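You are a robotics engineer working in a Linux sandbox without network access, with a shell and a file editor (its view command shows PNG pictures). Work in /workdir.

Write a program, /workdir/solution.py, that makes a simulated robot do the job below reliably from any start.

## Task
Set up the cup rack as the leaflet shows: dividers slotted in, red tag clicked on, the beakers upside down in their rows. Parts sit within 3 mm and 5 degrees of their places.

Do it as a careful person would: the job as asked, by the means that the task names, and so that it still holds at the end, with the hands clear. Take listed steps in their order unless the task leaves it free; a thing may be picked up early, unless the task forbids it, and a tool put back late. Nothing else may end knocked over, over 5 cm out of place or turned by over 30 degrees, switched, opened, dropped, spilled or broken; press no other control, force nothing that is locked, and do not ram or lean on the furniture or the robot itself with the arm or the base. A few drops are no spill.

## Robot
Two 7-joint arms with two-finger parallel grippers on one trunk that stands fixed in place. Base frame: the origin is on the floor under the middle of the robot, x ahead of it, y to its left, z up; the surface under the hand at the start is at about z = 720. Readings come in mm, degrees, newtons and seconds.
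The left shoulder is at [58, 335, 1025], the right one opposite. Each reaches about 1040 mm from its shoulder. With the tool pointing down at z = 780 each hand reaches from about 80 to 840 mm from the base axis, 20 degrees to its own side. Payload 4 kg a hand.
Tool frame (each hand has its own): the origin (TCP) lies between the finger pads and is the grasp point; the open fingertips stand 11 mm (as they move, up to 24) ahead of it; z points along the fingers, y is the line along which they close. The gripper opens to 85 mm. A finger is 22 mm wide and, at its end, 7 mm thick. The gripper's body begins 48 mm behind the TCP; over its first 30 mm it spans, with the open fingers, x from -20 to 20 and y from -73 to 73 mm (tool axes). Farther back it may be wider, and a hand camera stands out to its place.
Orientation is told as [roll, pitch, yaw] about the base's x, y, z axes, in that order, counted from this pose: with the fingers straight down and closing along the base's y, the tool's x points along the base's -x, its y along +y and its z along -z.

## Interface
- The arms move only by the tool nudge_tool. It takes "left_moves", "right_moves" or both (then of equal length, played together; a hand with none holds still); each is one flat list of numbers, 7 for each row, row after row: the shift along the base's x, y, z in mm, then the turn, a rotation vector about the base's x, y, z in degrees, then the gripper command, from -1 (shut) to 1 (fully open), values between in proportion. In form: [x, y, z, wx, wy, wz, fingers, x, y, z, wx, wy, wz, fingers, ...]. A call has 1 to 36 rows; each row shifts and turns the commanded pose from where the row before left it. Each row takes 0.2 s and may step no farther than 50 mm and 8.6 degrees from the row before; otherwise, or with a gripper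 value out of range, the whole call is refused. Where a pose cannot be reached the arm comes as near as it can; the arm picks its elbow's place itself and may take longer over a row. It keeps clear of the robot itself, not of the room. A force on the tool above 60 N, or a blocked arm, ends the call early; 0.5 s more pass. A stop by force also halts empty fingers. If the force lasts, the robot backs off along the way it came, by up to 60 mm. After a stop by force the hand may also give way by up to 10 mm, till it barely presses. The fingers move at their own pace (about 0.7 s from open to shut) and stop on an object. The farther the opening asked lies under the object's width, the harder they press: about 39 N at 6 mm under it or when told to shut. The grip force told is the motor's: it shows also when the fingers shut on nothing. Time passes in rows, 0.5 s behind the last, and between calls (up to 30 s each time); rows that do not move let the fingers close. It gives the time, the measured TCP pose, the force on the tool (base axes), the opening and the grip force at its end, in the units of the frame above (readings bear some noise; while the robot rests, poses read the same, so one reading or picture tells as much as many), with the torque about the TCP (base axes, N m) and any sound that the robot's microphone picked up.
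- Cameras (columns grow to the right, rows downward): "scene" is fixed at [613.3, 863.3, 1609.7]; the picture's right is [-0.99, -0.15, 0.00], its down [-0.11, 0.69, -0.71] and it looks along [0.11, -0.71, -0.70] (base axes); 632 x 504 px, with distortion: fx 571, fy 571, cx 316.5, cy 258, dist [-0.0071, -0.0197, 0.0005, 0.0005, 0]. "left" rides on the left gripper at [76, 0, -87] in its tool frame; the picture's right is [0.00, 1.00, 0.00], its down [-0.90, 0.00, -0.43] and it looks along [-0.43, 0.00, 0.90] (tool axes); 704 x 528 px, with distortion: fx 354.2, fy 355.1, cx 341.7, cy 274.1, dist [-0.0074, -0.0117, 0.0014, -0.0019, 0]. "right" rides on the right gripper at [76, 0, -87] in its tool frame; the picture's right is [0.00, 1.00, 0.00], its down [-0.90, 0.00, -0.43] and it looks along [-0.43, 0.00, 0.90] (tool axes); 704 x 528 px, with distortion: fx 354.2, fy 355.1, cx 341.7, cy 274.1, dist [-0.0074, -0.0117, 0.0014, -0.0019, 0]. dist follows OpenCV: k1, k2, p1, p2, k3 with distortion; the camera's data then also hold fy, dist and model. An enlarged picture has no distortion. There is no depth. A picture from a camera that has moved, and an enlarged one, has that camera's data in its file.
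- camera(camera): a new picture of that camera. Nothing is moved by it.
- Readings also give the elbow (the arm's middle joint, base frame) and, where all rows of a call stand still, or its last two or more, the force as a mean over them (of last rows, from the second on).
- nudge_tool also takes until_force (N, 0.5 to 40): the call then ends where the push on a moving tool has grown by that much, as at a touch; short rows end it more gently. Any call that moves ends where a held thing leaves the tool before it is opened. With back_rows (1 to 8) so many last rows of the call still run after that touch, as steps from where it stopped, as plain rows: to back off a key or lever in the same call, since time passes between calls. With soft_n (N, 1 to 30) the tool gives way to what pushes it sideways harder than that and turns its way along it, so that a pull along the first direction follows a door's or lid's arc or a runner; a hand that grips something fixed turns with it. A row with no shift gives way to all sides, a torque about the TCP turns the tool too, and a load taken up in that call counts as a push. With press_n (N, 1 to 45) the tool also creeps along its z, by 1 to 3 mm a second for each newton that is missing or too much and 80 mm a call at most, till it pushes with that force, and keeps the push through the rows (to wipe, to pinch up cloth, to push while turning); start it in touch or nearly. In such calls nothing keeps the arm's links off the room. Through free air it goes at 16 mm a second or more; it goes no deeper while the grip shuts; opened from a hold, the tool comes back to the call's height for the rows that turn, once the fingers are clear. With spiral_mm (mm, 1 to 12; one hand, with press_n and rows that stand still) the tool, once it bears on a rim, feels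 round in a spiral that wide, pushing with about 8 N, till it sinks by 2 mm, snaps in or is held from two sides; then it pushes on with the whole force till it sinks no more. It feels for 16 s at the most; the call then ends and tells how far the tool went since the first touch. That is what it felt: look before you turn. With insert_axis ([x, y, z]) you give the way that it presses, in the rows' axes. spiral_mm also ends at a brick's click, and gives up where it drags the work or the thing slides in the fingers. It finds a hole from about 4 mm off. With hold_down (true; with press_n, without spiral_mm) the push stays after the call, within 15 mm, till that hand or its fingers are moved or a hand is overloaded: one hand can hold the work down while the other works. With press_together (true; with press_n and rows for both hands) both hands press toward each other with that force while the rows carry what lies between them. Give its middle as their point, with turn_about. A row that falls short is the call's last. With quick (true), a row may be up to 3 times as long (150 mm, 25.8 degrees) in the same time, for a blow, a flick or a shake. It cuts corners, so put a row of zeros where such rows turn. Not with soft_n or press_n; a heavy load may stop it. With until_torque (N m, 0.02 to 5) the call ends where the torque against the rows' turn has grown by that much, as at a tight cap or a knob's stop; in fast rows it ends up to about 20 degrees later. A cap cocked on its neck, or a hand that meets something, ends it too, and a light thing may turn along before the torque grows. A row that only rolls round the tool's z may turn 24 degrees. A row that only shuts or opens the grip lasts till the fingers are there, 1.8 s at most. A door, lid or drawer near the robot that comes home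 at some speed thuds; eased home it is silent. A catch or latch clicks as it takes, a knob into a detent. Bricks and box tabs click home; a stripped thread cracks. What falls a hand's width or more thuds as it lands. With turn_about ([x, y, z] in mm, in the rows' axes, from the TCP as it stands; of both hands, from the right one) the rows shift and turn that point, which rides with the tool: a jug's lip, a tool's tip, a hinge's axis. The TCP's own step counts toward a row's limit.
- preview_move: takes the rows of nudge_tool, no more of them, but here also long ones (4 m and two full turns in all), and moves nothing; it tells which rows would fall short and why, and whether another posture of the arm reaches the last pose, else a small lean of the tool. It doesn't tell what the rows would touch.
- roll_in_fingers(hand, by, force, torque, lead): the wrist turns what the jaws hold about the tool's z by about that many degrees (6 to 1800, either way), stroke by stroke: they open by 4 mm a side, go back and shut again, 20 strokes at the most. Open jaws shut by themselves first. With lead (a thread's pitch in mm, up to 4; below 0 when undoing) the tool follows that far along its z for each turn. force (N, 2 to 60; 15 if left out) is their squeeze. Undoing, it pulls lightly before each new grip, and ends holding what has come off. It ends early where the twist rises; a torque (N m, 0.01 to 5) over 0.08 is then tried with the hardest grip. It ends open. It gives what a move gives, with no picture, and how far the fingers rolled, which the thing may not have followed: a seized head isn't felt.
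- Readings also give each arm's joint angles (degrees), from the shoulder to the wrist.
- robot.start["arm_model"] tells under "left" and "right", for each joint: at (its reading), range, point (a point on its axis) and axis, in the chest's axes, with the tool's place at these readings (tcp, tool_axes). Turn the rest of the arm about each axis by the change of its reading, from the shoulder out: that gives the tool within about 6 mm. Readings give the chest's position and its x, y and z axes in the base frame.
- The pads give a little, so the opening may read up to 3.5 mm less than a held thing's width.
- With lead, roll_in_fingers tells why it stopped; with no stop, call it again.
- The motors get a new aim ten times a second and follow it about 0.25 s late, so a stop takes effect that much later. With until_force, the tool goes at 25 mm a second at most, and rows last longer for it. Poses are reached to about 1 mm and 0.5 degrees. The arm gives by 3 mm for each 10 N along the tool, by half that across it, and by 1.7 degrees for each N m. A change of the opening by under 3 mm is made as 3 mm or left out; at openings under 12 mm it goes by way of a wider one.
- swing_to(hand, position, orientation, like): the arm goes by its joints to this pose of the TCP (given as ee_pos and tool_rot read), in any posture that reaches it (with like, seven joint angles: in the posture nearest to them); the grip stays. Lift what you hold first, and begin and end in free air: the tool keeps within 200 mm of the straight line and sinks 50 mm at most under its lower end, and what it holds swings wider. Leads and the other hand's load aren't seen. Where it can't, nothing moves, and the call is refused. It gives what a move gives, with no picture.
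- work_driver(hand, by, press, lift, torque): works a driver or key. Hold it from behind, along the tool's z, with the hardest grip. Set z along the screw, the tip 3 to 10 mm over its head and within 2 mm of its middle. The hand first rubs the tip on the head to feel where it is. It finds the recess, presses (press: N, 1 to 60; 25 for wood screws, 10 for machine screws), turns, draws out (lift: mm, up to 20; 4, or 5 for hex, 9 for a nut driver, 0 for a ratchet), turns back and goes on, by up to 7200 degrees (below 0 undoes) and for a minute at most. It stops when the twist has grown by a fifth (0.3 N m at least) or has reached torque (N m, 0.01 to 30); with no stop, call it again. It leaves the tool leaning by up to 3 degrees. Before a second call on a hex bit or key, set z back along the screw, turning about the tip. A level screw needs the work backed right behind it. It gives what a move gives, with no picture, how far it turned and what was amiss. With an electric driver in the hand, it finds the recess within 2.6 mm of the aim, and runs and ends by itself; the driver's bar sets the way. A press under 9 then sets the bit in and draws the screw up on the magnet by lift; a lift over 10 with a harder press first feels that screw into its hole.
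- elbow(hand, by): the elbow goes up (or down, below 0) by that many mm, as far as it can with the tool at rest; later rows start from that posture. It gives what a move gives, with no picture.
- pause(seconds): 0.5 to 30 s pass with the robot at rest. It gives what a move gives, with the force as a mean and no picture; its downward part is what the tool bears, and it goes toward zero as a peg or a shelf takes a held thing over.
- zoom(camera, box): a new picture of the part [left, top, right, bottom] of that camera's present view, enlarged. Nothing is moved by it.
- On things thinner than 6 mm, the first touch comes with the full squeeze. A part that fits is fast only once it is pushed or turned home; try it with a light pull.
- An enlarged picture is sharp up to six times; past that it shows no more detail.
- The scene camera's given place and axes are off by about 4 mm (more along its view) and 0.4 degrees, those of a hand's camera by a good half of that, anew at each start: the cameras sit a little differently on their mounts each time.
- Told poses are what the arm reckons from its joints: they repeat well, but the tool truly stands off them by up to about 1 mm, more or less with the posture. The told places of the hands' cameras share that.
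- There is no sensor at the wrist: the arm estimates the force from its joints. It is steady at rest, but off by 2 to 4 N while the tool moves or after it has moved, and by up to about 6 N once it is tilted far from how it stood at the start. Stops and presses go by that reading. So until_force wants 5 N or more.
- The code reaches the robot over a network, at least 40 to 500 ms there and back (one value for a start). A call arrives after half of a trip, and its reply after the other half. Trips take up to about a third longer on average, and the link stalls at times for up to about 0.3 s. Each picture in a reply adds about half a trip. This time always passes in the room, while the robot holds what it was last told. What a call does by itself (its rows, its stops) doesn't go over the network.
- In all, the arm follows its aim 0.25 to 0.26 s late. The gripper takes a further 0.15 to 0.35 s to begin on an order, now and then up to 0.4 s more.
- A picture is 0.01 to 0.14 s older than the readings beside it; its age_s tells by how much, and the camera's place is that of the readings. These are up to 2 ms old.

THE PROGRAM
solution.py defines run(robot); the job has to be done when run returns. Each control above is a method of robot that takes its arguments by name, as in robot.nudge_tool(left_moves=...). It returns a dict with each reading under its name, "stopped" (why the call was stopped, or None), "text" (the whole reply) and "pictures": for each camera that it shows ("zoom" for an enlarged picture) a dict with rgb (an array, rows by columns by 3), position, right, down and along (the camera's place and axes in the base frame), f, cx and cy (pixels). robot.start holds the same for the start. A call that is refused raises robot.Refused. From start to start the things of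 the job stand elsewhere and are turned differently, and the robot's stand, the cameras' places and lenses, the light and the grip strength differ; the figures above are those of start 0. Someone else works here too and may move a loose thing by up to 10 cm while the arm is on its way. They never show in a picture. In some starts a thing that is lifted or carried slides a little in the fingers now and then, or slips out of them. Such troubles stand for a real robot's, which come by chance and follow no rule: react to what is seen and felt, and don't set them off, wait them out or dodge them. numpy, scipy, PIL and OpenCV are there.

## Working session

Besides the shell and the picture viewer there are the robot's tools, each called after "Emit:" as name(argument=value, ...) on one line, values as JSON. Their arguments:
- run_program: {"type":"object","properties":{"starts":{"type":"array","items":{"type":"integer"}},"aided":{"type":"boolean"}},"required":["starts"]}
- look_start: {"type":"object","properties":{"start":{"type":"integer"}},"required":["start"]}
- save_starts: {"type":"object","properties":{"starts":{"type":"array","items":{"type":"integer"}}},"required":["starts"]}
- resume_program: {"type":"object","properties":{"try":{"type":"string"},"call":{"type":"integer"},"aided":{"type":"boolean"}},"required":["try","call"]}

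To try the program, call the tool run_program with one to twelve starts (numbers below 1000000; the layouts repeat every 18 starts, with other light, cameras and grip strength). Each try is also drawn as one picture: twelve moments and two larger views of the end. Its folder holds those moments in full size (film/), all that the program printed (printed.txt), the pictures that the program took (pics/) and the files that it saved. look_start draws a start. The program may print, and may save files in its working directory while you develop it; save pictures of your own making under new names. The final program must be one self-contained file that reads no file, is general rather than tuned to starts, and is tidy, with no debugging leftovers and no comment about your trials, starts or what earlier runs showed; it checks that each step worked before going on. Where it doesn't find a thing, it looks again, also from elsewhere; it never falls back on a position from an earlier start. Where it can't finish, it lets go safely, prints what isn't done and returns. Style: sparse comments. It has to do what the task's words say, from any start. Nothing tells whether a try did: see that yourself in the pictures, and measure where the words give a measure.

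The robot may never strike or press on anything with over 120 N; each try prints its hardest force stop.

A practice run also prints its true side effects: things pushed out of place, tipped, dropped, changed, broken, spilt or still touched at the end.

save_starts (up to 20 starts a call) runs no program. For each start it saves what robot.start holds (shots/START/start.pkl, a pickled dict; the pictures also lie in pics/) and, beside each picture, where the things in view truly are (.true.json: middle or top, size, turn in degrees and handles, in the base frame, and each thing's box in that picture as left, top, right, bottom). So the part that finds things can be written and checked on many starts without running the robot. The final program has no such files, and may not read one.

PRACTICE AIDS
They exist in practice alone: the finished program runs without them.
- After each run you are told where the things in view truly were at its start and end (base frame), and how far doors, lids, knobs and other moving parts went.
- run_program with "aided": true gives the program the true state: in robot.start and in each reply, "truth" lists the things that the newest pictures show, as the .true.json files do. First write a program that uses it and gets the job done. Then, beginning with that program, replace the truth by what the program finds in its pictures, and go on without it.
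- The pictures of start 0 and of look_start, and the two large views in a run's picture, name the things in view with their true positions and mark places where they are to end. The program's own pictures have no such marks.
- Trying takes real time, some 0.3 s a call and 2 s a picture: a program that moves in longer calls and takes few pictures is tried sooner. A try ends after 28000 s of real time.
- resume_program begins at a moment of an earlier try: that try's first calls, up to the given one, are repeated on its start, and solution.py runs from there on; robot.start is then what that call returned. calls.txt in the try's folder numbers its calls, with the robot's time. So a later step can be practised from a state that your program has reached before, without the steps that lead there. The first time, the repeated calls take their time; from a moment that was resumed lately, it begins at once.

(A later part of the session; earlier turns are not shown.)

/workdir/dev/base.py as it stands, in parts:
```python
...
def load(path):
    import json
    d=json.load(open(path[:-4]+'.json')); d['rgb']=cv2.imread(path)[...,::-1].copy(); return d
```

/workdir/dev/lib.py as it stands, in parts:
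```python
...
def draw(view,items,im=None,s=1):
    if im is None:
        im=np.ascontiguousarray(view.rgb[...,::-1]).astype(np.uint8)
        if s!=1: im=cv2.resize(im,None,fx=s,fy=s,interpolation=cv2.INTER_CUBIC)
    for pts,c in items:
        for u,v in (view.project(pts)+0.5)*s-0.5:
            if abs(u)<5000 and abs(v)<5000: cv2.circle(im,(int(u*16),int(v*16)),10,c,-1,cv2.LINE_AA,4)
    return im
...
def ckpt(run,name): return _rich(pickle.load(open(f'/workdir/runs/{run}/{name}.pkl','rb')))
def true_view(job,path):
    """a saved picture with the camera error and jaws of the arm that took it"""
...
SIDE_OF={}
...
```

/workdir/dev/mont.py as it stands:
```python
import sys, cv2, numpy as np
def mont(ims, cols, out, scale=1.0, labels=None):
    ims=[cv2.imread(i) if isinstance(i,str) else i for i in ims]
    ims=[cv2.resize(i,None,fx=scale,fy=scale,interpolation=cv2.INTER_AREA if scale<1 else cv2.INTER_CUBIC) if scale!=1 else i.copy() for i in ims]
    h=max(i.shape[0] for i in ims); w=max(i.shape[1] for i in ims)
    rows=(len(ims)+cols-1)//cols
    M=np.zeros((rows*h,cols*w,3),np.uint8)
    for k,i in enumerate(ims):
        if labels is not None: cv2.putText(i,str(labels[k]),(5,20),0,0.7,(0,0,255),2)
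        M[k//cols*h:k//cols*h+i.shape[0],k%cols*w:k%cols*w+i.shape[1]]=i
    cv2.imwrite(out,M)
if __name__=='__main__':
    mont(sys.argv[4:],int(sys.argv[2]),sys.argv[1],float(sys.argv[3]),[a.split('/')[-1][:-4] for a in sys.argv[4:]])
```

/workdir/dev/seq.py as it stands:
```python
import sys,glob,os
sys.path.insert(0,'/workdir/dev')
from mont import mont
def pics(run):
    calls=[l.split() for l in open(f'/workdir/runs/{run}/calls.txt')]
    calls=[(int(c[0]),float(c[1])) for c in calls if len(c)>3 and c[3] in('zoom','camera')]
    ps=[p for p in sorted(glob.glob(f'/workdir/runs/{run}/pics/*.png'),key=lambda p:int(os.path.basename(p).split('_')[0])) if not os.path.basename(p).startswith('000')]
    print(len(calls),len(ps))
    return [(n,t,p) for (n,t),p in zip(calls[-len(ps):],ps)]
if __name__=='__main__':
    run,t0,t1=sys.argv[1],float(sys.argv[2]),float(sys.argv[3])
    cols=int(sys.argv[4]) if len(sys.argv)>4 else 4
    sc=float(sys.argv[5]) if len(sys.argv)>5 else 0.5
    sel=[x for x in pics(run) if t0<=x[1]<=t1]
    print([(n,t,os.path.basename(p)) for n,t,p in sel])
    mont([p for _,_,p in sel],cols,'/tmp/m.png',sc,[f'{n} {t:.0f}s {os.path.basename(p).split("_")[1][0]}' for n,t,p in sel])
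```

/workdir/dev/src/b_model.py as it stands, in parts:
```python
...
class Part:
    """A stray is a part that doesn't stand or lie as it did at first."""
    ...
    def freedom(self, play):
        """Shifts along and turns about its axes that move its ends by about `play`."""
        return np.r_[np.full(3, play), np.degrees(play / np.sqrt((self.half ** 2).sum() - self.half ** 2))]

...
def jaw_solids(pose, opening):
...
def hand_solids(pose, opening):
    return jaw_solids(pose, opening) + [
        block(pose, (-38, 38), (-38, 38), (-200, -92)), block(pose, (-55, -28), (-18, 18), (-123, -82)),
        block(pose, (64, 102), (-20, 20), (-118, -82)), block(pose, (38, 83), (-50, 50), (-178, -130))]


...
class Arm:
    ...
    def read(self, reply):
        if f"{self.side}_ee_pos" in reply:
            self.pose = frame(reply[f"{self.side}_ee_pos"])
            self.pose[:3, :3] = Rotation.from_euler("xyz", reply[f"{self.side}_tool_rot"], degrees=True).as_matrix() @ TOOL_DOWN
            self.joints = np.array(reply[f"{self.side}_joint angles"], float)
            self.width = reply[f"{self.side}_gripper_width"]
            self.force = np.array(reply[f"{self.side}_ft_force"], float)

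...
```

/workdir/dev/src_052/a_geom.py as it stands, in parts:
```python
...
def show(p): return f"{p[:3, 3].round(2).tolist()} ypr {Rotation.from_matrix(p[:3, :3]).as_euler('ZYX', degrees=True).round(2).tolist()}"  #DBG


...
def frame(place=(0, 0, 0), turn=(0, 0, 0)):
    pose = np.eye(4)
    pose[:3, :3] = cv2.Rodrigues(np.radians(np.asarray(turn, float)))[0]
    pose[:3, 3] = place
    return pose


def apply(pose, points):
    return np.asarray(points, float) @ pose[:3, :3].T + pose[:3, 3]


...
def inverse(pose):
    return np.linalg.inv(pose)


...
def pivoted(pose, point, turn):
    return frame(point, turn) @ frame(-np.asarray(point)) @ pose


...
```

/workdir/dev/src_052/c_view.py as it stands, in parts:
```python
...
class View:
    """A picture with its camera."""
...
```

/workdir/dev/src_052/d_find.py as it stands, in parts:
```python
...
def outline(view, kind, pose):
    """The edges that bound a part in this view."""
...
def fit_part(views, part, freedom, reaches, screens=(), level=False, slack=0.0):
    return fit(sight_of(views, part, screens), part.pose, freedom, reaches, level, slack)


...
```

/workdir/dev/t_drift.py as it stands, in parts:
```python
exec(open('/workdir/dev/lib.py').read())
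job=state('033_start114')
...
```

View /tmp/m.png

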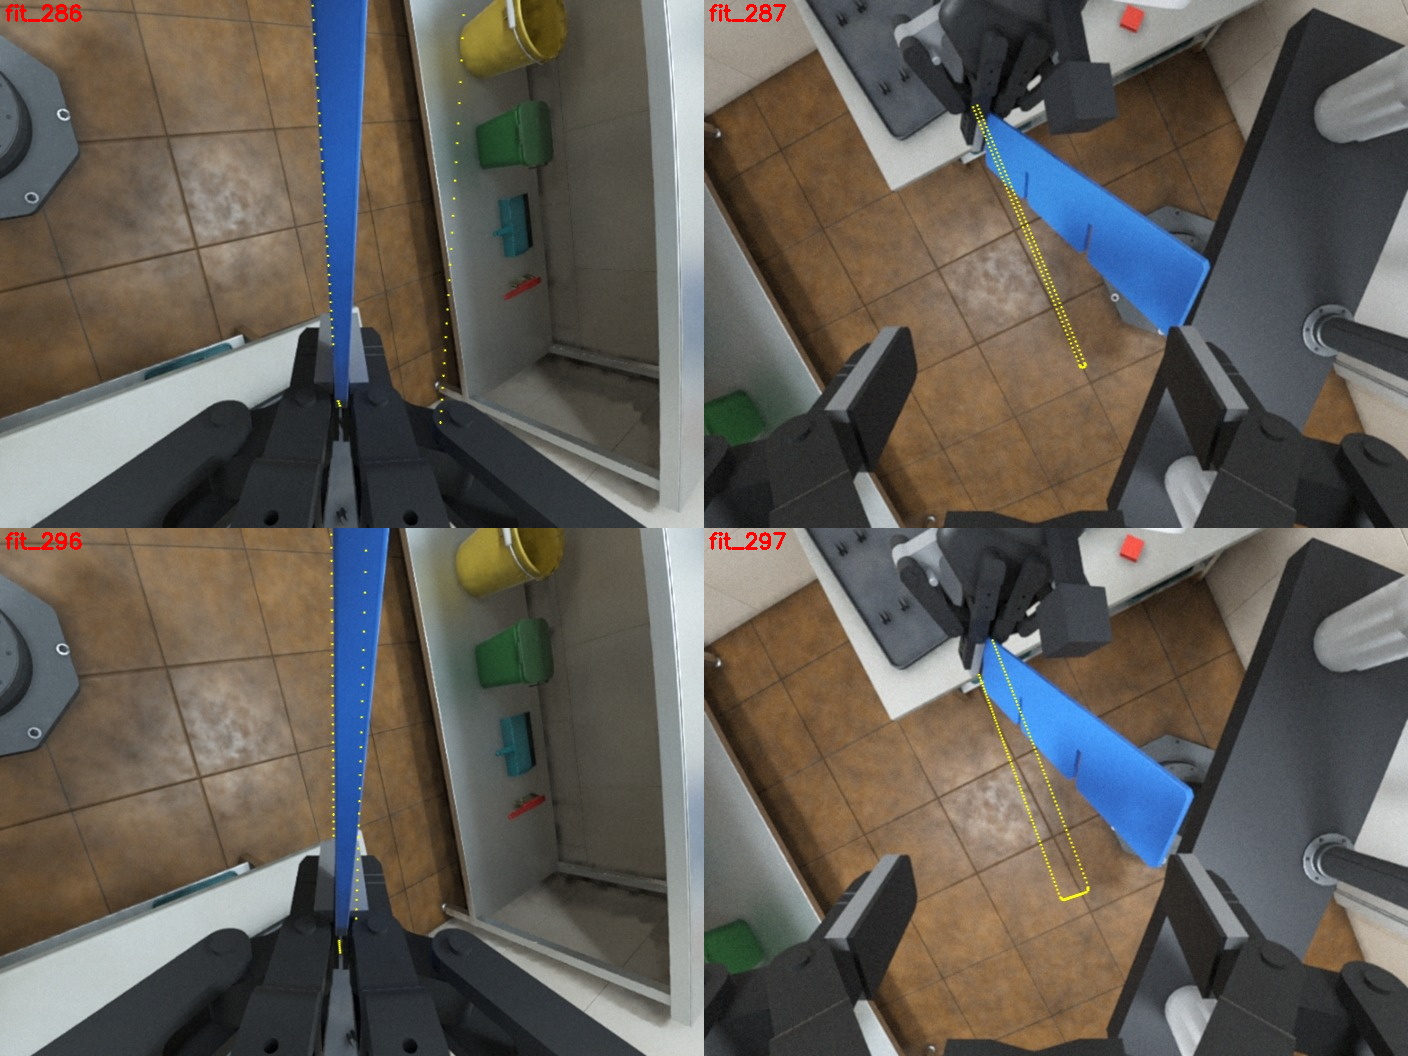

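```bash
cd /workdir && cat dev/src/e_plan.py dev/src/f_body.py | cut -c1-220
```

```text
# ---------------------------------------------------------------- planning

HIGH = TABLE + 100
REACH = 728.0
ELBOW_ROOM = 45.0


def circles(middles, radii):
    return (np.asarray(middles)[:, None, :2] + np.reshape(radii, (-1, 1, 1)) * ring(12)[:, :2]).reshape(-1, 2)


class World:
    """What is known of the things on the table, and the room that the arms may use."""

    def __init__(self, arms):
        self.rack, self.trays, self.clips = None, {}, []
        self.loose, self.seats, self.tried = [], list(seats()), []
        self.room = ConvexHull(np.vstack([circles(a.now[0], BEAD_RADII - 15) for a in arms]))
        self.admit([a.shoulder for a in arms])

    def admit(self, places):
        """Walls aren't seen, so the arms keep to where they stood and to the things' surroundings."""
        self.room = ConvexHull(np.vstack([self.room.points[self.room.vertices], circles(places, 125)]))

    def outside(self, points):
        return (points[..., :2] @ self.room.equations[:, :2].T + self.room.equations[:, 2]).max(-1)

    def seated(self):
        return [Part(s.kind, self.rack @ s.pose) for s in self.seats if s.filled]

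    def landmarks(self):
        """In the rack's frame, the rings of the beakers that still stand where they were measured."""
        standing = [p.place for p in self.loose + self.seated()]
        rings = [(ring_edges(s.kind), s.seen) for s in self.seats if s.seen is not None and close_to(apply(self.rack, s.seen), standing, 6)]
        return [replace(edges, points=edges.points + place, weight=0.5) for edges, place in rings]

    def parts(self, without=None):
        return [p.solid() for p in self.loose + self.seated() if p is not without]

    def solids(self, without=None):
        solids = [block(np.eye(4), (-2000, 2000), (-2000, 2000), (0, TABLE))] + self.clips + self.parts(without)
        solids += [s for tray in self.trays.values() for s in tray_solids(tray)]
        return solids + ([] if self.rack is None else rack_solids(self.rack))

    def floors(self):
        return [tray_solids(tray)[-1] for tray in self.trays.values()] + rack_solids(self.rack)[-1:]

    def afield(self, place):
        """How far the place is from the rack and the trays."""
        return clearance(np.r_[place[:2], TABLE + 3], self.floors())

    def settled(self, part):
        """A part as it was seen, put level and onto the ground where it nearly lies so."""
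        if part.kind == "tag" and part.pose[2, 1] < 0:
            part = replace(part, pose=part.pose @ frame(turn=180 * Z))
        axis = abs(part.pose[2, :3]).argmax()
        up = part.pose[:3, axis] * np.sign(part.pose[2, axis])
        ground = part.place[2] - depths(part.place, -Z[None], self.solids())[0]
        level = placed_at(frame(turn=np.degrees(np.cross(up, Z))) @ part.pose, part.place)
        drop = part.place[2] - part.half[axis] - ground
        if abs(part.outskirts(level) - part.outskirts()).max() < 2.7 and -9 < drop < 4:
            regular = axis == 1 if part.kind == "tag" else level[2, 2] > 0.9
            return Part(part.kind, raised(level, -drop), not regular)
        return replace(part, pose=raised(part.pose, max(0.0, ground - part.outskirts()[:, 2].min()) * (ground < TABLE + 10)))


@functools.cache
def hand_skin(opening):
    return np.vstack([s.skin(4 if s.half[0] < 16 else 6) for s in hand_solids(np.eye(4), opening)])


def hand_gap(pose, opening, solids):
    points = apply(pose, hand_skin(round(opening)))
    points = points[points[:, 2] < HIGH + 20]
    near = [s for s in solids if len(points) and s.distance(points[::17]).min() < 25]
    return clearance(points, near).min() if near else 20.0


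def lifted(pose, hanging=0.0):
    """The pose, raised till the hand and what hangs from it can pass over everything."""
    box = grid((-40, 102), (-75, 75), (-180, -82))
    lowest = apply(pose, np.vstack([box, grid((-12, 12), (-56, 56), [25])]))[:, 2].min()
    return raised(pose, max(0.0, HIGH + hanging - lowest))


@dataclass(eq=False)
class Way:
    """Poses for an arm to pass; planning adds how it gets to the first and the space that it sweeps."""
    arm: Arm
    poses: list
    cost: float = 0.0
    about: object = None
    lead: list = None
    posture: np.ndarray = None
    beads: np.ndarray = None


def in_reach(arm, poses, stretch=0.0):
    poses = np.asarray(poses)
    span = np.linalg.norm(poses[:, :3, 3] - WRIST * poses[:, :3, 2] - arm.shoulder, axis=1)
    return span.max() < REACH + stretch and span.min() > 280


def clear_of(arm, pose, hanging):
    """The lifted pose, drawn in where the arm would be stretched."""
    pose = lifted(pose, hanging)
    wrist = apply(pose, -WRIST * Z) - arm.shoulder
    spare = np.sqrt(max((REACH - 6) ** 2 - wrist[2] ** 2, 0)) - np.linalg.norm(wrist[:2])
    return frame(min(spare, 0) * unit(wrist * [1, 1, 0])) @ pose


def relaxed(arm, place):
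    """An easy pose near the place, with the wrist unwound."""
    away = (np.asarray(place) - arm.shoulder) * [1, 1, 0]
    spot = arm.shoulder + unit(away) * np.clip(np.linalg.norm(away), 420, 640)
    return tool_pose((*spot[:2], np.clip(place[2], HIGH + 80, 1000)), heading(away), 15)


def rests(arm, other):
    """Poses with the hand drawn back, the more to its own side the better."""
    poses = [tool_pose(arm.shoulder * [1, 1, 0] + apply(frame(turn=angle * Z), (radius, 0, z)), angle, 10)
             for angle in range(-70, 71, 10) for radius, z in ((370, 920), (450, 980), (350, 1150))]
    return [Way(arm, [pose], 4 - np.linalg.norm(pose[:2, 3] - other.shoulder[:2]) / 300) for pose in poses]


def track_costs(world, arm, tracks, obstacle):
    """What each run of joint angles costs (infinite where it isn't safe), and its beads."""
    beads = arm.beads(tracks.reshape(-1, 7)).reshape(*tracks.shape[:2], -1, 3)
    steps = abs(np.diff(tracks, axis=1)).max(-1)
    slack, bend = arm.slack(tracks).min(1), tracks[:, 1:, 3].min(1)
    gaps = clearance(beads, TRUNK) - BEAD_RADII
    beyond = world.outside(beads) + BEAD_RADII
    links, hand = beyond[..., :8].max(2) + ELBOW_ROOM, beyond[..., 8:].max(2)
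    stray = np.maximum(*[d.max(1) - np.maximum(d[:, 0], 10) for d in (links, hand)])
    low = beads[..., 2] - BEAD_RADII < HIGH - 15
    low[..., 8:14] = False
    if low.any():
        gaps[low] = np.minimum(gaps[low], clearance(beads[low], world.solids()) - np.broadcast_to(BEAD_RADII, low.shape)[low])
    gap = gaps[:, 1:].min((1, 2))
    near = bead_gaps(beads.reshape(-1, *beads.shape[2:]), obstacle).reshape(len(tracks), -1).min(1)
    elbow, wrist = (beads[:, -1, i] - arm.shoulder for i in (3, 7))
    swivel = abs((elbow * unit(np.cross(wrist, Z))).sum(1))
    cost = (0.01 * steps.sum(1) + 0.1 * np.maximum(25 - slack, 0) + 0.05 * np.maximum(25 - gap, 0) + 0.004 * swivel +
            0.05 * np.maximum(steps.max(1) - 20, 0) + 0.4 * np.maximum(stray, 0) + 0.06 * np.maximum(35 - bend, 0))
    safe = (slack > min(4, arm.slack(arm.joints) - 1)) & (gap > np.minimum(0, gaps[:, 0].min(1) - 2))
    inside = (stray < 40) & (hand.max(1) < np.maximum(hand[:, 0] + 3, 48))
    return np.where(safe & inside & (steps.max(1) < 45), cost, np.inf), near, beads


def plan(world, ways, arms, firm=False, spare=None, swings=True):
    """The cheapest way that its arm can follow, or None.

    The other arm bars the way if `firm`; otherwise it can be moved aside. The way has to end clear of `spare`.
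    """
    ways = sorted((w for w in ways if in_reach(w.arm, w.poses)), key=lambda w: w.cost)
    best = Way(None, [], np.inf)
    for swing, arm in itertools.product((False, True)[:1 + swings], arms):
        own = [w for w in ways if w.arm is arm]
        other = arms[arm is arms[0]]
        for batch in (own[i:i + 30] for i in range(0, min(len(own), 30 if swing else 150), 30)):
            if batch[0].cost + 6 * swing + 1 > best.cost:
                break
            tried, tracks, reached = (swung if swing else led)(arm, batch)
            if not tried:
                continue
            costs, near, beads = track_costs(world, arm, tracks, other.now)
            costs += [w.cost + 6 * swing for w in tried] + np.where(near > min(25, bead_gaps(arm.now, other.now).min() - 2), 0, np.inf if firm else 1.5)
            if spare is not None:
                costs[bead_gaps(beads[:, -1], spare).min(1) < 40] = np.inf
            k = np.argmin(np.where(reached, costs, np.inf))
            if reached[k] and costs[k] < best.cost:
                best = replace(tried[k], cost=costs[k], beads=beads[k])
    return best if best.arm else None


def led(arm, ways):
    """Each way with straight runs to its start: direct, and through a relaxed pose."""
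    up, tried = clear_of(arm, arm.aim, arm.hanging), []
    for way in ways:
        over = clear_of(arm, way.poses[0], arm.hanging)
        via = relaxed(arm, (up[:3, 3] + over[:3, 3]) / 2)
        tried += [replace(way, lead=[up, up, over]), replace(way, lead=[up, via, over])]
    return tried, *arm.trace(np.tile(arm.joints, (len(tried), 1)), np.array([[arm.aim, *w.lead, *w.poses] for w in tried]))


def ease(world, arm, other, paths):
    """What it costs the arm to get to each of the paths and along it."""
    _, tracks, reached = led(arm, [Way(arm, path) for path in paths])
    return np.where(reached, track_costs(world, arm, tracks, other.now)[0], np.inf).reshape(-1, 2).min(1)


def swung(arm, ways):
    """Each way with a swing into each of the postures at its start."""
    up, *overs = (clear_of(arm, pose, arm.hanging + 50) for pose in [arm.aim] + [w.poses[0] for w in ways])
    postures, valid = arm.postures(np.array(overs))
    valid &= arm.slack(postures) > 10
    tried = [replace(ways[i], lead=[up, overs[i]], posture=postures[i, j]) for i, j in zip(*np.nonzero(valid))]
    if not tried:
        return [], None, None
    tracks, reached = arm.trace(postures[valid], np.array([[w.lead[1], *w.poses] for w in tried]))
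    swings = np.linspace(arm.solve(arm.joints[None], up[None], 6)[0], tracks[:, 0], 12, axis=1)
    tips = arm.chain(swings.reshape(-1, 7))[0][:, 2, 3].reshape(len(tried), -1)
    return tried, np.concatenate([swings, tracks], 1), reached & (tips.min(1) > HIGH + 25 + arm.hanging)


def eye_pose(target, towards, slant, distance, above=0.0):
    """The tool's pose from which its camera sees the target, `above` degrees over the picture's middle."""
    pose = tool_pose(np.zeros(3), towards, slant + CAMERA_LEAN - above)
    sight = tool_pose(np.zeros(3), towards, slant)[:3, 2]
    return placed_at(pose, target - distance * sight - apply(pose, CAMERA))


def aimed(eye, target, towards):
    """The tool's pose with its camera at the eye, heading `towards` and tilted to have the target in good view."""
    x, y, z = local(frame(eye, towards * Z), target)
    roll = np.degrees(np.arctan2(y, np.hypot(x, z)))
    tilt = np.degrees(np.arctan2(x, -z)) + CAMERA_LEAN
    tilt += np.clip(25 - tilt, -18, 8)
    pose = tool_pose(np.zeros(3), towards, tilt) @ frame(turn=(roll - np.clip(roll, -25, 25)) * X)
    return placed_at(pose, eye - apply(pose, CAMERA))


# ---------------------------------------------------------------- moving and looking

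FREE, LADEN, SLOW = (45, 8), (25, 6), (5, 2)
JOINT_STEP = 8.0


class Trouble(Exception):
    """A step did not work; the weight tells how much of the patience for a seat that uses up."""
    weight = 1


class Absence(Trouble):
    """A part was not found."""
    weight = 5


class Collision(Trouble):
    """An arm met something hard."""
    weight = 5


class Refusal(Trouble):
    """The robot turned a call down."""


def heard(reply):
    return " ".join(line for line in reply["text"].splitlines() if line.startswith("heard"))


class Body:
    """The robot's arms and cameras."""

    def __init__(self, robot):
        self.robot = robot
        self.arms = [Arm(side, robot.start) for side in SIDES]
        self.world = World(self.arms)
        self.breakage = False

    def other(self, arm):
        return self.arms[arm is self.arms[0]]

    def call(self, name, **arguments):
        try:
            reply = getattr(self.robot, name)(**arguments)
        except self.robot.Refused as refusal:
            raise Refusal(f"{name} was refused: {refusal}") from None
        for arm in self.arms:
            arm.read(reply)
        self.breakage |= "crash" in heard(reply)
        self.clock = reply.get("clock", 0); self.calls = getattr(self, 'calls', 0) + 1  #DBG
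        return reply

    def move(self, arm, poses, pace=FREE, opening=None, **options):
        """Straight runs through the poses; gives the last reply."""
        arm.opening = arm.opening if opening is None else opening
        grip, rows = float(np.clip(2 * arm.opening / FULL_OPENING - 1, -1, 1)), []
        track = arm.joints[None, None]
        for before, pose in zip([arm.aim, *poses], poses):
            shift, turn = step_between(before, pose)
            count = max(np.linalg.norm(shift) / pace[0], np.linalg.norm(turn) / pace[1])
            # A joint that can't keep up would make the elbow swing out.
            track, _ = arm.trace(track[:, -1], np.array([[before, pose]]))
            steps = abs(np.diff(track[0], axis=0))
            count = int(np.ceil(np.clip(steps.max() * len(steps) / JOINT_STEP, count, 4 * count) - 1e-3))
            rows += [[*map(float, np.r_[shift, turn] / count), grip]] * count if count else []
        rows = rows or [[0.0] * 6 + [grip]]
        for i in range(0, len(rows), 36):
            reply = self.call("nudge_tool", **{f"{arm.side}_moves": sum(rows[i:i + 36], [])}, **options)
            if reply["stopped"]:
                break
        shift, turn = apart(poses[-1], arm.pose)  #DBG
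        log(f"  #{self.calls} {self.clock:.1f} move {arm.side} {len(rows)} rows to", poses[-1][:3, 3], "off", arm.pose[:3, 3] - poses[-1][:3, 3], f"{turn:.2f}", "w", arm.width, "F", arm.force, "q", arm.joints.round(), op
        cut_short = reply["stopped"] or "out of reach" in reply["text"] or "press_n" in options
        arm.aim = arm.pose if cut_short else poses[-1]
        return reply

    def reach(self, arm, poses, pace=FREE, opening=None, **options):
        """A move that has to arrive."""
        reply = self.move(arm, poses, pace, opening, **options)
        shift, turn = apart(arm.aim, arm.pose)
        if (shift > 3.5 or turn > 1.5) and np.linalg.norm(arm.force) < 8:
            # A press leaves the commanded pose beyond the measured one.
            arm.aim = arm.pose
            reply = self.move(arm, poses[-1:], SLOW, **options)
        if any(word in str(reply["stopped"]) for word in ("limit", "blocked")):
            raise Collision(f"the {arm.side} arm met something ({reply['stopped']})")
        shift, turn = apart(poses[-1], arm.pose)
        if reply["stopped"] or shift > 6 or turn > 3:
            raise Trouble(f"the {arm.side} hand did not arrive ({reply['stopped'] or 'out of reach'})")

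    def settle(self, arm, pose):
        """Takes out what the hand is off to the side of the pose; gives the shift that its aim needs for that."""
        miss = (pose[:3, 3] - arm.pose[:3, 3]) * [1, 1, 0]
        if 0.6 < np.linalg.norm(miss) < 3.5:
            self.move(arm, [frame(0.75 * miss) @ arm.aim], SLOW)
        return frame((arm.aim - pose)[:3, 3] * [1, 1, 0])

    def approach(self, ways, opening=None):
        """Brings an arm to the start of the best way, after the other has made room; None if no way is open."""
        way = plan(self.world, ways, self.arms)
        if way and bead_gaps(self.other(way.arm).now, way.beads).min() < 25:
            other = self.other(way.arm)
            if not self.rest(other, way.beads):
                for arm in (other, way.arm, other):
                    self.rest(arm)
                way = plan(self.world, ways, self.arms, firm=True)
        try:
            return way and self.enter(way, opening)
        except Refusal:
            way = plan(self.world, ways, self.arms, firm=True, swings=False)
            return way and self.enter(way, opening)

    def enter(self, way, opening=None):
        arm = way.arm
        pace = LADEN if arm.hanging else FREE
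        if way.posture is None:
            self.reach(arm, [*way.lead, way.poses[0]], pace, opening)
            return way
        up, over = way.lead
        self.reach(arm, [up], pace, opening)
        turn = Rotation.from_matrix(over[:3, :3] @ TOOL_DOWN).as_euler("xyz", degrees=True)
        reply = self.call("swing_to", hand=arm.side, position=over[:3, 3].tolist(), orientation=turn.tolist(), like=way.posture.tolist())
        log("  swung", arm.side, way.posture.round(), arm.joints.round(), [l for l in reply["text"].splitlines() if not l.startswith(("left_", "right_", "chest"))])  #DBG
        arm.aim = arm.pose
        if apart(over, arm.pose)[0] > 10:
            raise Trouble(f"the {arm.side} arm did not swing through")
        self.reach(arm, [way.poses[0]], pace)
        return way

    def rest(self, arm, spare=None):
        """Draws the hand back, clear of the space `spare`; None if it can't."""
        way = plan(self.world, rests(arm, self.other(arm)), self.arms, firm=True, spare=spare)
        return way and self.enter(way)

    def view(self, arm, points=None):
        """A picture from the arm's camera, enlarged to the points if there are any."""
        if points is None:
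            picture = self.call("camera", camera=arm.side)["pictures"][arm.side]
            arm.calibrate(picture)
        else:
            pixels = arm.lens.project(local(arm.pose, points) - arm.camera_error)
            size = np.clip((np.ptp(pixels, axis=0) / arm.lens.size).max(), 1 / 6, 1) * arm.lens.size
            corner = np.clip((pixels.min(0) + pixels.max(0) - size) / 2, 0, arm.lens.size - size)
            picture = self.call("zoom", camera=arm.side, box=[int(v) for v in np.r_[corner, corner + size]])["pictures"]["zoom"]
        screens = jaw_solids(arm.pose, arm.width) + self.other(arm).solids()
        return keep(self, View(picture, arm.pose[:3, :3] @ arm.camera_error, screens))  #DBG
        return View(picture, arm.pose[:3, :3] @ arm.camera_error, screens)

    def look_down(self, place, distance=370.0):
        """A view of the place from above, by the hand that gets there best; None if neither does."""
        ways = [Way(arm, [eye_pose(place, heading(place - arm.shoulder) + turn, slant, distance, 11)],
                    slant / 4 + abs(turn) / 60 + np.linalg.norm(place - arm.shoulder) / 40)
                for arm in self.arms for turn in (-30, 0, 30) for slant in (0, 10, 20, 30) if not arm.hanging]
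        way = self.approach(ways, FULL_OPENING)
        surroundings = place + grid(range(-120, 121, 60), range(-120, 121, 60), [0])
        if way and hidden(apply(way.arm.pose, CAMERA), surroundings, self.other(way.arm).solids()).any():
            self.rest(self.other(way.arm))
        return way and self.view(way.arm)
```

```bash
cd /workdir && cat dev/src/a_geom.py | sed -n 1,140p | grep -n "def \|log\|show" ; cat > /tmp/t429.py <<'E'
exec(open('/workdir/dev/lib.py').read())
run='057_start429'
job=ckpt(run,'trouble_338')
for pair in (('332_right','333_left'),('342_right','343_left')):
    for p in pair: SIDE_OF[f'/workdir/runs/{run}/pics/{p}.png']=p.split('_')[1]
    views=[true_view(job,f'/workdir/runs/{run}/pics/{p}.png') for p in pair]
    arm=job.arms[1]
    lens=frame(arm.lens.eye); lens[:3,:3]=arm.lens.axes
    v=View(load(f'/workdir/runs/{run}/pics/{pair[0]}.png')); cam=frame(v.eye); cam[:3,:3]=v.axes
    tool=cam@inverse(lens)
    views[0].screens=jaw_solids(tool,3); views[1].screens+=hand_solids(tool,3)
    pose=tool@inverse(job.load['hold']['pose'])
    print(show(pose), show(job.load['hold']['pose']))
    part=Part('short',pose,True)
    t=time.time(); out=[]
    for a in range(-90,91,6):
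        p,s=fit_part(views,replace(part,pose=pivoted(pose,apply(tool,15*Z),a*tool[:3,1])),part.freedom(5),(8,5,3),slack=2)
        out.append((s,a,p))
    print([(a,round(s,2)) for s,a,p in out],time.time()-t)
    s,a,p=max(out,key=lambda o:o[0])
    print(show(inverse(p)@tool))
    for i,v in enumerate(views): cv2.imwrite(f'/tmp/s{pair[0][:3]}{i}.png',draw(v,[(apply(p,outline(v,'short',p).points),(0,255,255))]))
E
python3 /tmp/t429.py && python3 dev/mont.py /tmp/m.png 2 0.8 /tmp/s3320.png /tmp/s3321.png /tmp/s3420.png /tmp/s3421.png
```

```text
1:"""Sets up the cup rack as its leaflet shows: dividers, red tag, then the beakers row by row.
19:def log(*a): print(*a, flush=True, file=open('log.txt', 'a'))  #DBG
20:def keep(body, view): view.n = body.calls; return view  #DBG
21:def sounds(reply): return " ".join(l for l in reply["text"].splitlines() if "sound" in l.lower() or "heard" in l.lower())  #DBG
22:def show(p): return f"{p[:3, 3].round(2).tolist()} ypr {Rotation.from_matrix(p[:3, :3]).as_euler('ZYX', degrees=True).round(2).tolist()}"  #DBG
27:def frame(place=(0, 0, 0), turn=(0, 0, 0)):
34:def apply(pose, points):
38:def local(pose, points):
42:def inverse(pose):
46:def raised(pose, height):
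50:def placed_at(pose, place):
54:def pivoted(pose, point, turn):
58:def unit(v):
62:def heading(v):
66:def step_between(a, b):
72:def apart(a, b):
76:def close_to(place, others, within):
81:def grid(*ranges):
92:    def distance(self, points):
101:    def entry(self, eye, rays, margin=0.0):
113:    def skin(self, spacing):
122:def block(pose, xs, ys, zs):
127:def clearance(points, solids):
131:def depths(eye, rays, solids, margin=0.0):
135:def hidden(eye, points, solids, margin=0.0):
[445.88, 2.02, 1078.9] ypr [133.34, -18.48, -32.74] [-96.67, -0.0, 3.15] ypr [0.0, -0.21, 180.0]
[(-90, np.float64(0.33)), (-84, np.float64(0.32)), (-78, np.float64(0.34)), (-72, np.float64(0.33)), (-66, np.float64(0.35)), (-60, np.float64(0.38)), (-54, np.float64(0.36)), (-48, np.float64(0.31)), (-42, np.float64(0.27)), (-36, np.float64(0.19)), (-30, np.float64(0.19)), (-24, np.float64(0.19)), (-18, np.float64(0.22)), (-12, np.float64(0.14)), (-6, np.float64(0.16)), (0, np.float64(0.25)), (6, np.float64(0.14)), (12, np.float64(0.28)), (18, np.float64(0.28)), (24, np.float64(0.68)), (30, np.float64(0.69)), (36, np.float64(0.24)), (42, np.float64(0.29)), (48, np.float64(0.13)), (54, np.float64(0.1)), (60, np.float64(0.32)), (66, np.float64(0.4)), (72, np.float64(0.44)), (78, np.float64(0.29)), (84, np.float64(0.25)), (90, 0.0)] 1.3072657585144043
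[-93.95, 0.62, 8.18] ypr [-1.91, 30.78, 176.56]
[450.13, 0.66, 1080.95] ypr [131.36, -19.21, -32.33] [-96.67, -0.0, 3.15] ypr [0.0, -0.21, 180.0]
[(-90, np.float64(0.19)), (-84, np.float64(0.29)), (-78, np.float64(0.24)), (-72, np.float64(0.25)), (-66, np.float64(0.32)), (-60, np.float64(0.32)), (-54, np.float64(0.32)), (-48, np.float64(0.26)), (-42, np.float64(0.24)), (-36, np.float64(0.18)), (-30, np.float64(0.19)), (-24, np.float64(0.2)), (-18, np.float64(0.2)), (-12, np.float64(0.12)), (-6, np.float64(0.18)), (0, np.float64(0.24)), (6, np.float64(0.27)), (12, np.float64(0.27)), (18, np.float64(0.29)), (24, np.float64(0.67)), (30, np.float64(0.6)), (36, np.float64(0.2)), (42, np.float64(0.14)), (48, np.float64(0.15)), (54, np.float64(0.07)), (60, np.float64(0.23)), (66, np.float64(0.47)), (72, np.float64(0.46)), (78, np.float64(0.43)), (84, np.float64(0.22)), (90, 0.0)] 1.2928950786590576
[-94.19, 0.34, 9.73] ypr [-0.74, 30.86, 177.47]
```

View /tmp/m.png

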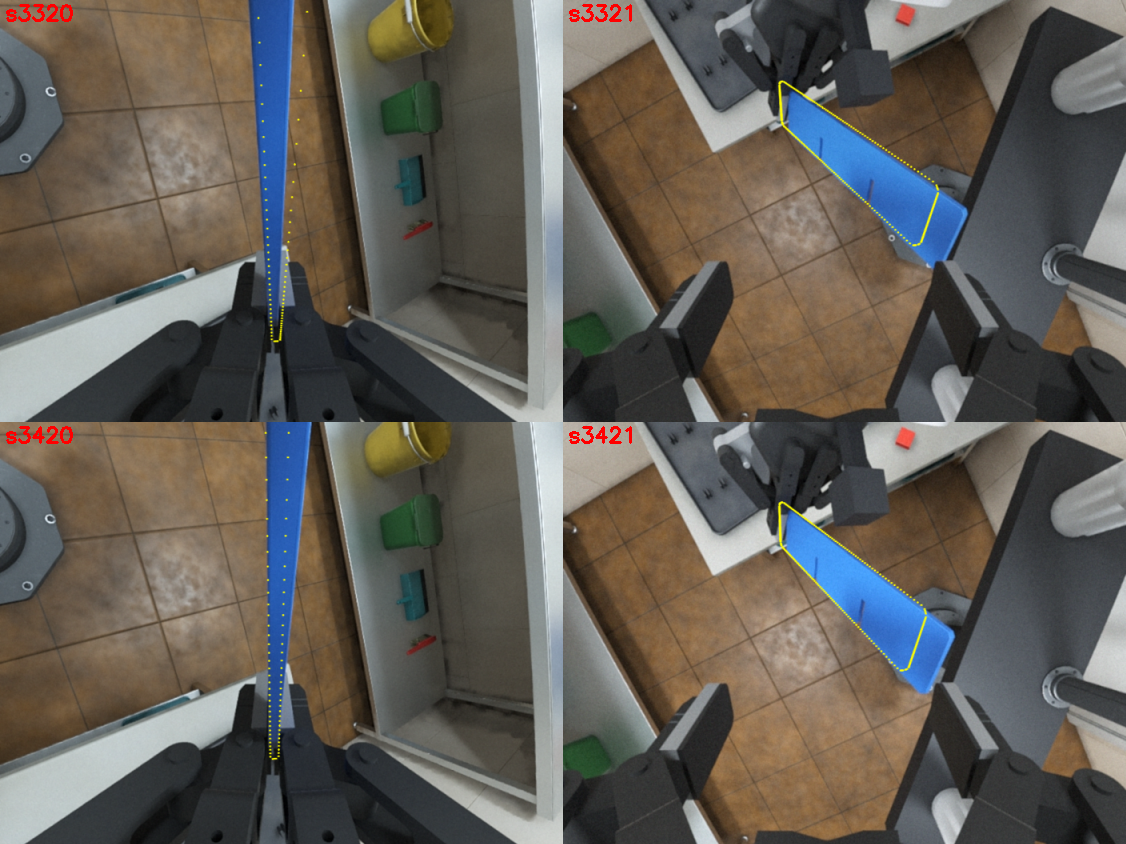

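```bash
cd /workdir && for d in runs/04*/ runs/05*/; do [ -f $d/log.txt ] && awk -v d=$d '/^take /{k=$2} /in the air/{print d, k, $0}' $d/log.txt; done | awk '{print $2, $NF, $9,$10,$11,$12, $1}' | sort -k1,1 -k2,2n | awk '{c[$1]++; if (c[$1]<=22) print}' | cut -c1-120; for d in runs/04*/ runs/05*/; do [ -f $d/log.txt ] && grep -c "in the air" $d/log.txt; done | paste -sd+ | bc
```

```text
brown 0.7777777777777778 ypr [4.44, -0.02, 1.79] runs/046_start407/
green 0.6842105263157895 ypr [-1.35, -3.2, 3.59] runs/045_start305/
green 0.8007380073800738 ypr [0.8, 4.31, -4.24] runs/045_start305/
green 0.8178694158075601 ypr [-0.88, 0.94, 0.56] runs/045_start305/
green 0.8619246861924686 ypr [6.87, 0.36, -0.22] runs/045_start305/
green 0.9078498293515358 ypr [-6.3, -3.08, -0.25] runs/046_start405/
green 0.9402597402597402 ypr [-1.96, 1.67, -1.32] runs/045_start305/
long 0.8697478991596639 ypr [-0.39, -0.0, -3.55] runs/057_start419/
long 0.9522388059701492 ypr [0.56, 0.12, 0.63] runs/050_start402/
long 0.9763313609467456 ypr [-0.1, -0.08, -0.15] runs/057_start419/
long 0.9783950617283951 ypr [3.9, -0.09, -0.34] runs/057_start428/
long 0.980327868852459 ypr [0.58, 0.03, -0.58] runs/057_start420/
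long 0.9808306709265175 ypr [-0.17, 0.19, -0.6] runs/057_start429/
long 0.981042654028436 ypr [0.36, 0.39, 0.2] runs/057_start429/
long 0.9834437086092715 ypr [-0.31, -0.23, -1.17] runs/057_start422/
long 0.983739837398374 ypr [0.0, -0.13, -1.19] runs/057_start429/
long 0.9855072463768116 ypr [0.02, 0.36, -0.31] runs/057_start418/
long 0.9858657243816255 ypr [0.97, 0.02, -0.81] runs/057_start425/
long 0.985981308411215 ypr [-0.12, -0.53, -1.04] runs/057_start425/
long 0.9868421052631579 ypr [1.07, 0.89, -1.42] runs/057_start425/
long 0.9907407407407407 ypr [0.08, -0.25, -0.35] runs/057_start424/
long 0.9911111111111112 ypr [-0.17, -0.02, -2.76] runs/057_start427/
long 0.9912280701754386 ypr [-0.26, -0.76, 0.78] runs/056_start1000/
long 0.9917355371900827 ypr [-0.04, -0.4, -0.26] runs/057_start429/
long 0.9936102236421726 ypr [0.17, 0.47, -1.55] runs/050_start402/
long 0.9974293059125964 ypr [-0.02, -0.15, 0.18] runs/057_start429/
long 1.0 ypr [-0.02, -0.15, -1.27] runs/057_start429/
short 0.19367588932806323 ypr [-1.1, -0.22, 4.98] runs/057_start429/
short 0.2 ypr [-1.31, -0.58, 10.11] runs/057_start429/
short 0.22924901185770752 ypr [-1.6, -0.52, 5.4] runs/057_start429/
short 0.2440944881889764 ypr [-0.28, 0.71, 3.83] runs/057_start429/
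short 0.270935960591133 ypr [2.45, 5.08, 28.15] runs/057_start429/
short 0.272 ypr [-0.06, -3.92, 5.9] runs/057_start429/
short 0.9769230769230769 ypr [-0.17, -0.14, 0.78] runs/057_start424/
short 0.9833333333333333 ypr [0.2, -0.16, -1.75] runs/057_start419/
short 0.9918367346938776 ypr [-0.1, -0.22, 0.35] runs/057_start422/
white 0.621160409556314 ypr [-2.32, 3.34, 0.13] runs/041_start403/
white 0.6240601503759399 ypr [1.88, 4.63, -2.75] runs/041_start403/
white 0.6439393939393939 ypr [4.11, -0.61, -2.11] runs/041_start403/
white 0.6639676113360324 ypr [-0.93, 1.75, 2.17] runs/041_start403/
white 0.6821428571428572 ypr [1.76, -1.6, -2.31] runs/041_start403/
white 0.684931506849315 ypr [0.91, 0.01, 0.75] runs/041_start403/
white 0.6859205776173285 ypr [-2.98, -0.97, -2.45] runs/041_start403/
white 0.702054794520548 ypr [-2.43, -0.42, 3.21] runs/041_start403/
white 0.7098976109215017 ypr [-1.91, -1.34, 4.8] runs/041_start403/
white 0.7115384615384616 ypr [1.57, 10.82, -4.13] runs/041_start403/
white 0.7231833910034602 ypr [-5.26, 3.53, -0.76] runs/041_start403/
white 0.7319148936170212 ypr [-2.23, 1.65, 3.74] runs/041_start403/
white 0.7338129496402878 ypr [-1.21, -3.44, -0.1] runs/041_start403/
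white 0.7372013651877133 ypr [-7.49, 2.01, -0.46] runs/041_start403/
white 0.7402135231316725 ypr [-6.79, -3.24, 0.48] runs/041_start403/
white 0.7416974169741697 ypr [14.02, -1.39, -3.85] runs/041_start403/
white 0.7518248175182481 ypr [11.94, -1.07, -3.21] runs/041_start403/
white 0.7521367521367521 ypr [6.46, 4.04, -1.01] runs/041_start403/
white 0.7564575645756457 ypr [0.64, 3.05, -1.61] runs/041_start403/
white 0.7689393939393939 ypr [3.43, -1.62, -5.05] runs/041_start403/
white 0.7748344370860927 ypr [0.18, -0.81, -0.46] runs/041_start403/
white 0.782608695652174 ypr [-0.37, -0.16, 0.51] runs/041_start403/bash: bc: command not found
```

```bash
cd /workdir && grep -n -v "^  #" runs/057_start420/log.txt | sed -n 60,140p | cut -c1-200; ls runs/057_start420/*.pkl
```

```text
139:  rack [713.92, -6.13, 717.94] ypr [-86.64, 0.13, 0.08] share 0.76
140:  rack [715.85, -5.59, 719.91] ypr [-86.67, -0.1, 0.03] share 0.90
141:seated front long divider [-0.16, 0.32, 0.4] ypr [-0.13, 0.01, 0.54] share 0.76
142:CHECKPOINT 106
145:take short left cost 4.5 [765.12, 200.08, 746.65] ypr [0.52, -0.0, -0.0] -> [764.69, 199.07, 746.77] ypr [0.47, 0.0, 0.0] share 1.00 hold [-6.34, 0.0, 22.67] ypr [0.0, -15.0, 180.0] 3
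149:  gripped at 285.5
152:DROP right short divider 1.2398286907763414 [759.5, 167.09, 817.47] ypr [1.05, 0.0, -0.1]
155:TROUBLE right short divider: artificial drop
156:CHECKPOINT 116
161:  rack [714.92, -5.05, 717.51] ypr [-86.54, 0.23, 0.12] share 0.87
163:  divider shares [np.float64(1.0), np.float64(0.88)]
164:noted [('short', 765, 240, 747), ('short', 765, 281, 747)]
165:  divider shares [np.float64(0.89), np.float64(0.99)]
166:noted []
168:  study short [761.14, 182.57, 737.39] ypr [-179.76, -0.16, 70.46] votes [0.76, 1.24] [ 92.4 125. ] eye [ 691.5  316.5 1012.6]
170:  study short [761.06, 183.49, 737.72] ypr [-179.69, -0.26, 69.94] votes [0.84, 1.43] [102.5 144.6] eye [ 762.    23.9 1010.8]
171:     [761.03, 183.25, 735.6] ypr [-179.43, -0.12, 62.6] ['1.00 3.1', '1.00 -2.4']
173:  study short [759.7, 184.04, 738.37] ypr [-179.79, 0.13, -109.18] votes [0.8, 1.42] [ 97.2 143.7] eye [ 525.    46.2 1009.9]
174:     [760.78, 183.02, 735.61] ypr [-179.44, -0.02, 62.82] ['1.00 3.1', '1.00 -3.6']
175:found short [760.78, 183.02, 736.48] ypr [-179.44, -0.02, 62.82] stray mouth -89.45177079173804
177:drag [720.38, 182.63, 766.69] ypr [0.0, 0.0, 180.0] [-20.   -0.2   0. ]
183:TROUBLE right short divider: it had to be freed first
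184:CHECKPOINT 135
188:  rack [714.8, -5.02, 717.14] ypr [-86.56, 0.22, 0.07] share 0.87
190:  divider shares [np.float64(0.98), np.float64(1.0)]
191:noted [('short', 765, 240, 747), ('short', 764, 280, 747)]
192:  divider shares [np.float64(0.86), np.float64(0.97)]
193:noted []
195:  study short [744.93, 182.74, 736.79] ypr [-0.52, 0.48, 108.67] votes [0.82, 1.14] [ 99.8 115. ] eye [ 753.2  334.3 1011.7]
197:  study short [748.0, 183.63, 738.23] ypr [0.65, -0.06, -69.25] votes [0.84, 1.38] [102.8 139.1] eye [ 666.9   45.  1010.3]
198:     [745.98, 183.04, 735.74] ypr [0.49, -0.24, -62.3] ['1.00 3.0', '1.00 -2.4']
200:  study short [745.45, 183.66, 738.55] ypr [0.22, 0.31, 111.12] votes [0.93, 1.45] [113.5 146.7] eye [ 810.6  145.9 1011.5]
201:     [745.59, 182.93, 735.65] ypr [0.47, -0.23, -62.73] ['1.00 3.0', '1.00 -3.8']
202:found short [745.59, 182.93, 736.87] ypr [0.47, -0.23, -62.73] stray mouth -89.41168730747752
204:drag [745.59, 182.93, 767.1] ypr [-45.0, 0.0, 180.0] [  0.2 -20.    0. ]
209:TROUBLE right short divider: it had to be freed first
210:CHECKPOINT 152
214:  rack [716.65, -5.52, 718.92] ypr [-86.63, -0.05, 0.19] share 0.96
216:  divider shares [np.float64(0.99), np.float64(0.96)]
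217:noted [('short', 765, 240, 747), ('short', 764, 280, 747)]
218:  divider shares [np.float64(0.72), np.float64(0.8)]
219:noted []
221:  study short [747.18, 186.4, 741.75] ypr [178.33, -3.12, -111.63] votes [0.82, 1.13] [100.4 114.1] eye [ 751.5  335.1 1012.9]
223:  study short [748.4, 183.21, 737.64] ypr [-179.4, 0.07, 70.06] votes [0.9, 1.39] [110.3 140.4] eye [ 748.4   30.3 1009.9]
224:     [746.37, 183.3, 735.93] ypr [-179.49, 0.1, 62.02] ['1.00 3.0', '1.00 -2.4']
226:  study short [745.26, 183.55, 738.24] ypr [-179.57, 0.41, 70.35] votes [0.79, 1.33] [ 96.5 134.2] eye [ 473.6  182.5 1010.6]
227:     [746.74, 183.1, 735.96] ypr [-179.53, 0.15, 63.16] ['1.00 5.8', '1.00 -3.4']
228:found short [746.74, 183.1, 736.6] ypr [-179.53, 0.15, 63.16] stray mouth -89.45695419308315
230:drag [781.22, 189.36, 769.16] ypr [-45.0, -20.0, 180.0] [20.   0.2  0. ]
236:TROUBLE right short divider: it had to be freed first
237:CHECKPOINT 170
241:  rack [714.96, -5.25, 717.42] ypr [-86.55, 0.21, 0.12] share 0.87
243:  divider shares [np.float64(0.98), np.float64(0.84)]
244:noted [('short', 765, 240, 747), ('short', 764, 280, 747)]
245:  divider shares [np.float64(0.75), np.float64(0.98)]
246:noted []
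248:  study short [762.5, 193.67, 759.2] ypr [-5.62, 12.19, -62.57] votes [0.73, 1.24] [ 88.7 124.9] eye [ 692.   312.8 1011.7]
250:  study short [761.67, 183.54, 738.42] ypr [-0.03, 0.02, 111.66] votes [0.88, 1.45] [107.5 146.8] eye [ 763.4   47.3 1010.2]
251:     [761.48, 183.16, 735.47] ypr [0.55, 0.13, -62.87] ['1.00 3.0', '1.00 -2.4']
253:  study short [761.92, 182.92, 737.63] ypr [-179.93, 0.0, 71.01] votes [0.88, 1.43] [107.1 144.1] eye [ 524.1   43.8 1012.3]
254:     [760.63, 183.06, 735.44] ypr [-179.49, 0.03, 62.65] ['1.00 3.0', '1.00 -3.7']
255:found short [760.63, 183.06, 736.56] ypr [-179.49, 0.03, 62.65] stray mouth -89.47560684675332
257:drag [714.3, 188.63, 769.04] ypr [-45.0, -20.0, 180.0] [-20.   -0.2   0. ]
263:TROUBLE right short divider: it had to be freed first
264:CHECKPOINT 188
268:  rack [716.59, -5.74, 718.83] ypr [-86.63, -0.11, 0.17] share 0.98
270:  divider shares [np.float64(0.95), np.float64(0.99)]
271:noted [('short', 764, 280, 747), ('short', 765, 240, 747)]
272:  divider shares [np.float64(0.72), np.float64(0.65)]
273:noted []
275:  study short [742.12, 186.39, 740.3] ypr [-177.72, 3.03, 69.05] votes [0.81, 1.13] [ 99.2 113.7] eye [ 750.6  336.4 1012.6]
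277:  study short [747.29, 183.91, 737.06] ypr [0.32, 0.02, 108.9] votes [0.86, 1.4] [104.4 141.5] eye [ 742.7   28.9 1010. ]
278:     [745.57, 183.56, 735.73] ypr [0.51, -0.12, -61.79] ['1.00 3.0', '1.00 -2.4']
280:  study short [746.6, 184.14, 738.15] ypr [0.36, 0.31, 110.11] votes [0.75, 1.32] [ 91.7 133.6] eye [ 472.6  183.2 1009.6]
281:     [746.08, 183.28, 735.77] ypr [0.45, -0.19, -63.26] ['1.00 5.8', '1.00 -3.4']
282:found short [746.08, 183.28, 736.63] ypr [0.45, -0.19, -63.26] stray mouth -89.45196188122041
284:drag [780.56, 189.52, 769.19] ypr [-45.0, -20.0, 180.0] [20.   0.2  0. ]
290:TROUBLE right short divider: it had to be freed first
291:CHECKPOINT 206
295:  rack [714.95, -5.4, 717.36] ypr [-86.56, 0.24, 0.16] share 0.88
297:  divider shares [np.float64(1.0), np.float64(0.98)]
runs/057_start420/state_008.pkl
runs/057_start420/state_065.pkl
runs/057_start420/state_106.pkl
runs/057_start420/trouble_017.pkl
runs/057_start420/trouble_077.pkl
runs/057_start420/trouble_116.pkl
runs/057_start420/trouble_135.pkl
runs/057_start420/trouble_152.pkl
runs/057_start420/trouble_170.pkl
runs/057_start420/trouble_188.pkl
runs/057_start420/trouble_206.pkl
runs/057_start420/trouble_218.pkl
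runs/057_start420/trouble_234.pkl
runs/057_start420/trouble_251.pkl
runs/057_start420/trouble_271.pkl
runs/057_start420/trouble_289.pkl
runs/057_start420/trouble_306.pkl
runs/057_start420/trouble_324.pkl
runs/057_start420/trouble_342.pkl
```

```bash
cd /workdir && python3 dev/seq.py 057_start420 305 345 3 0.7
```

```text
92 92
[(125, 308.8, '156_zoom.png'), (127, 316.4, '159_zoom.png'), (129, 325.5, '161_zoom.png')]
```

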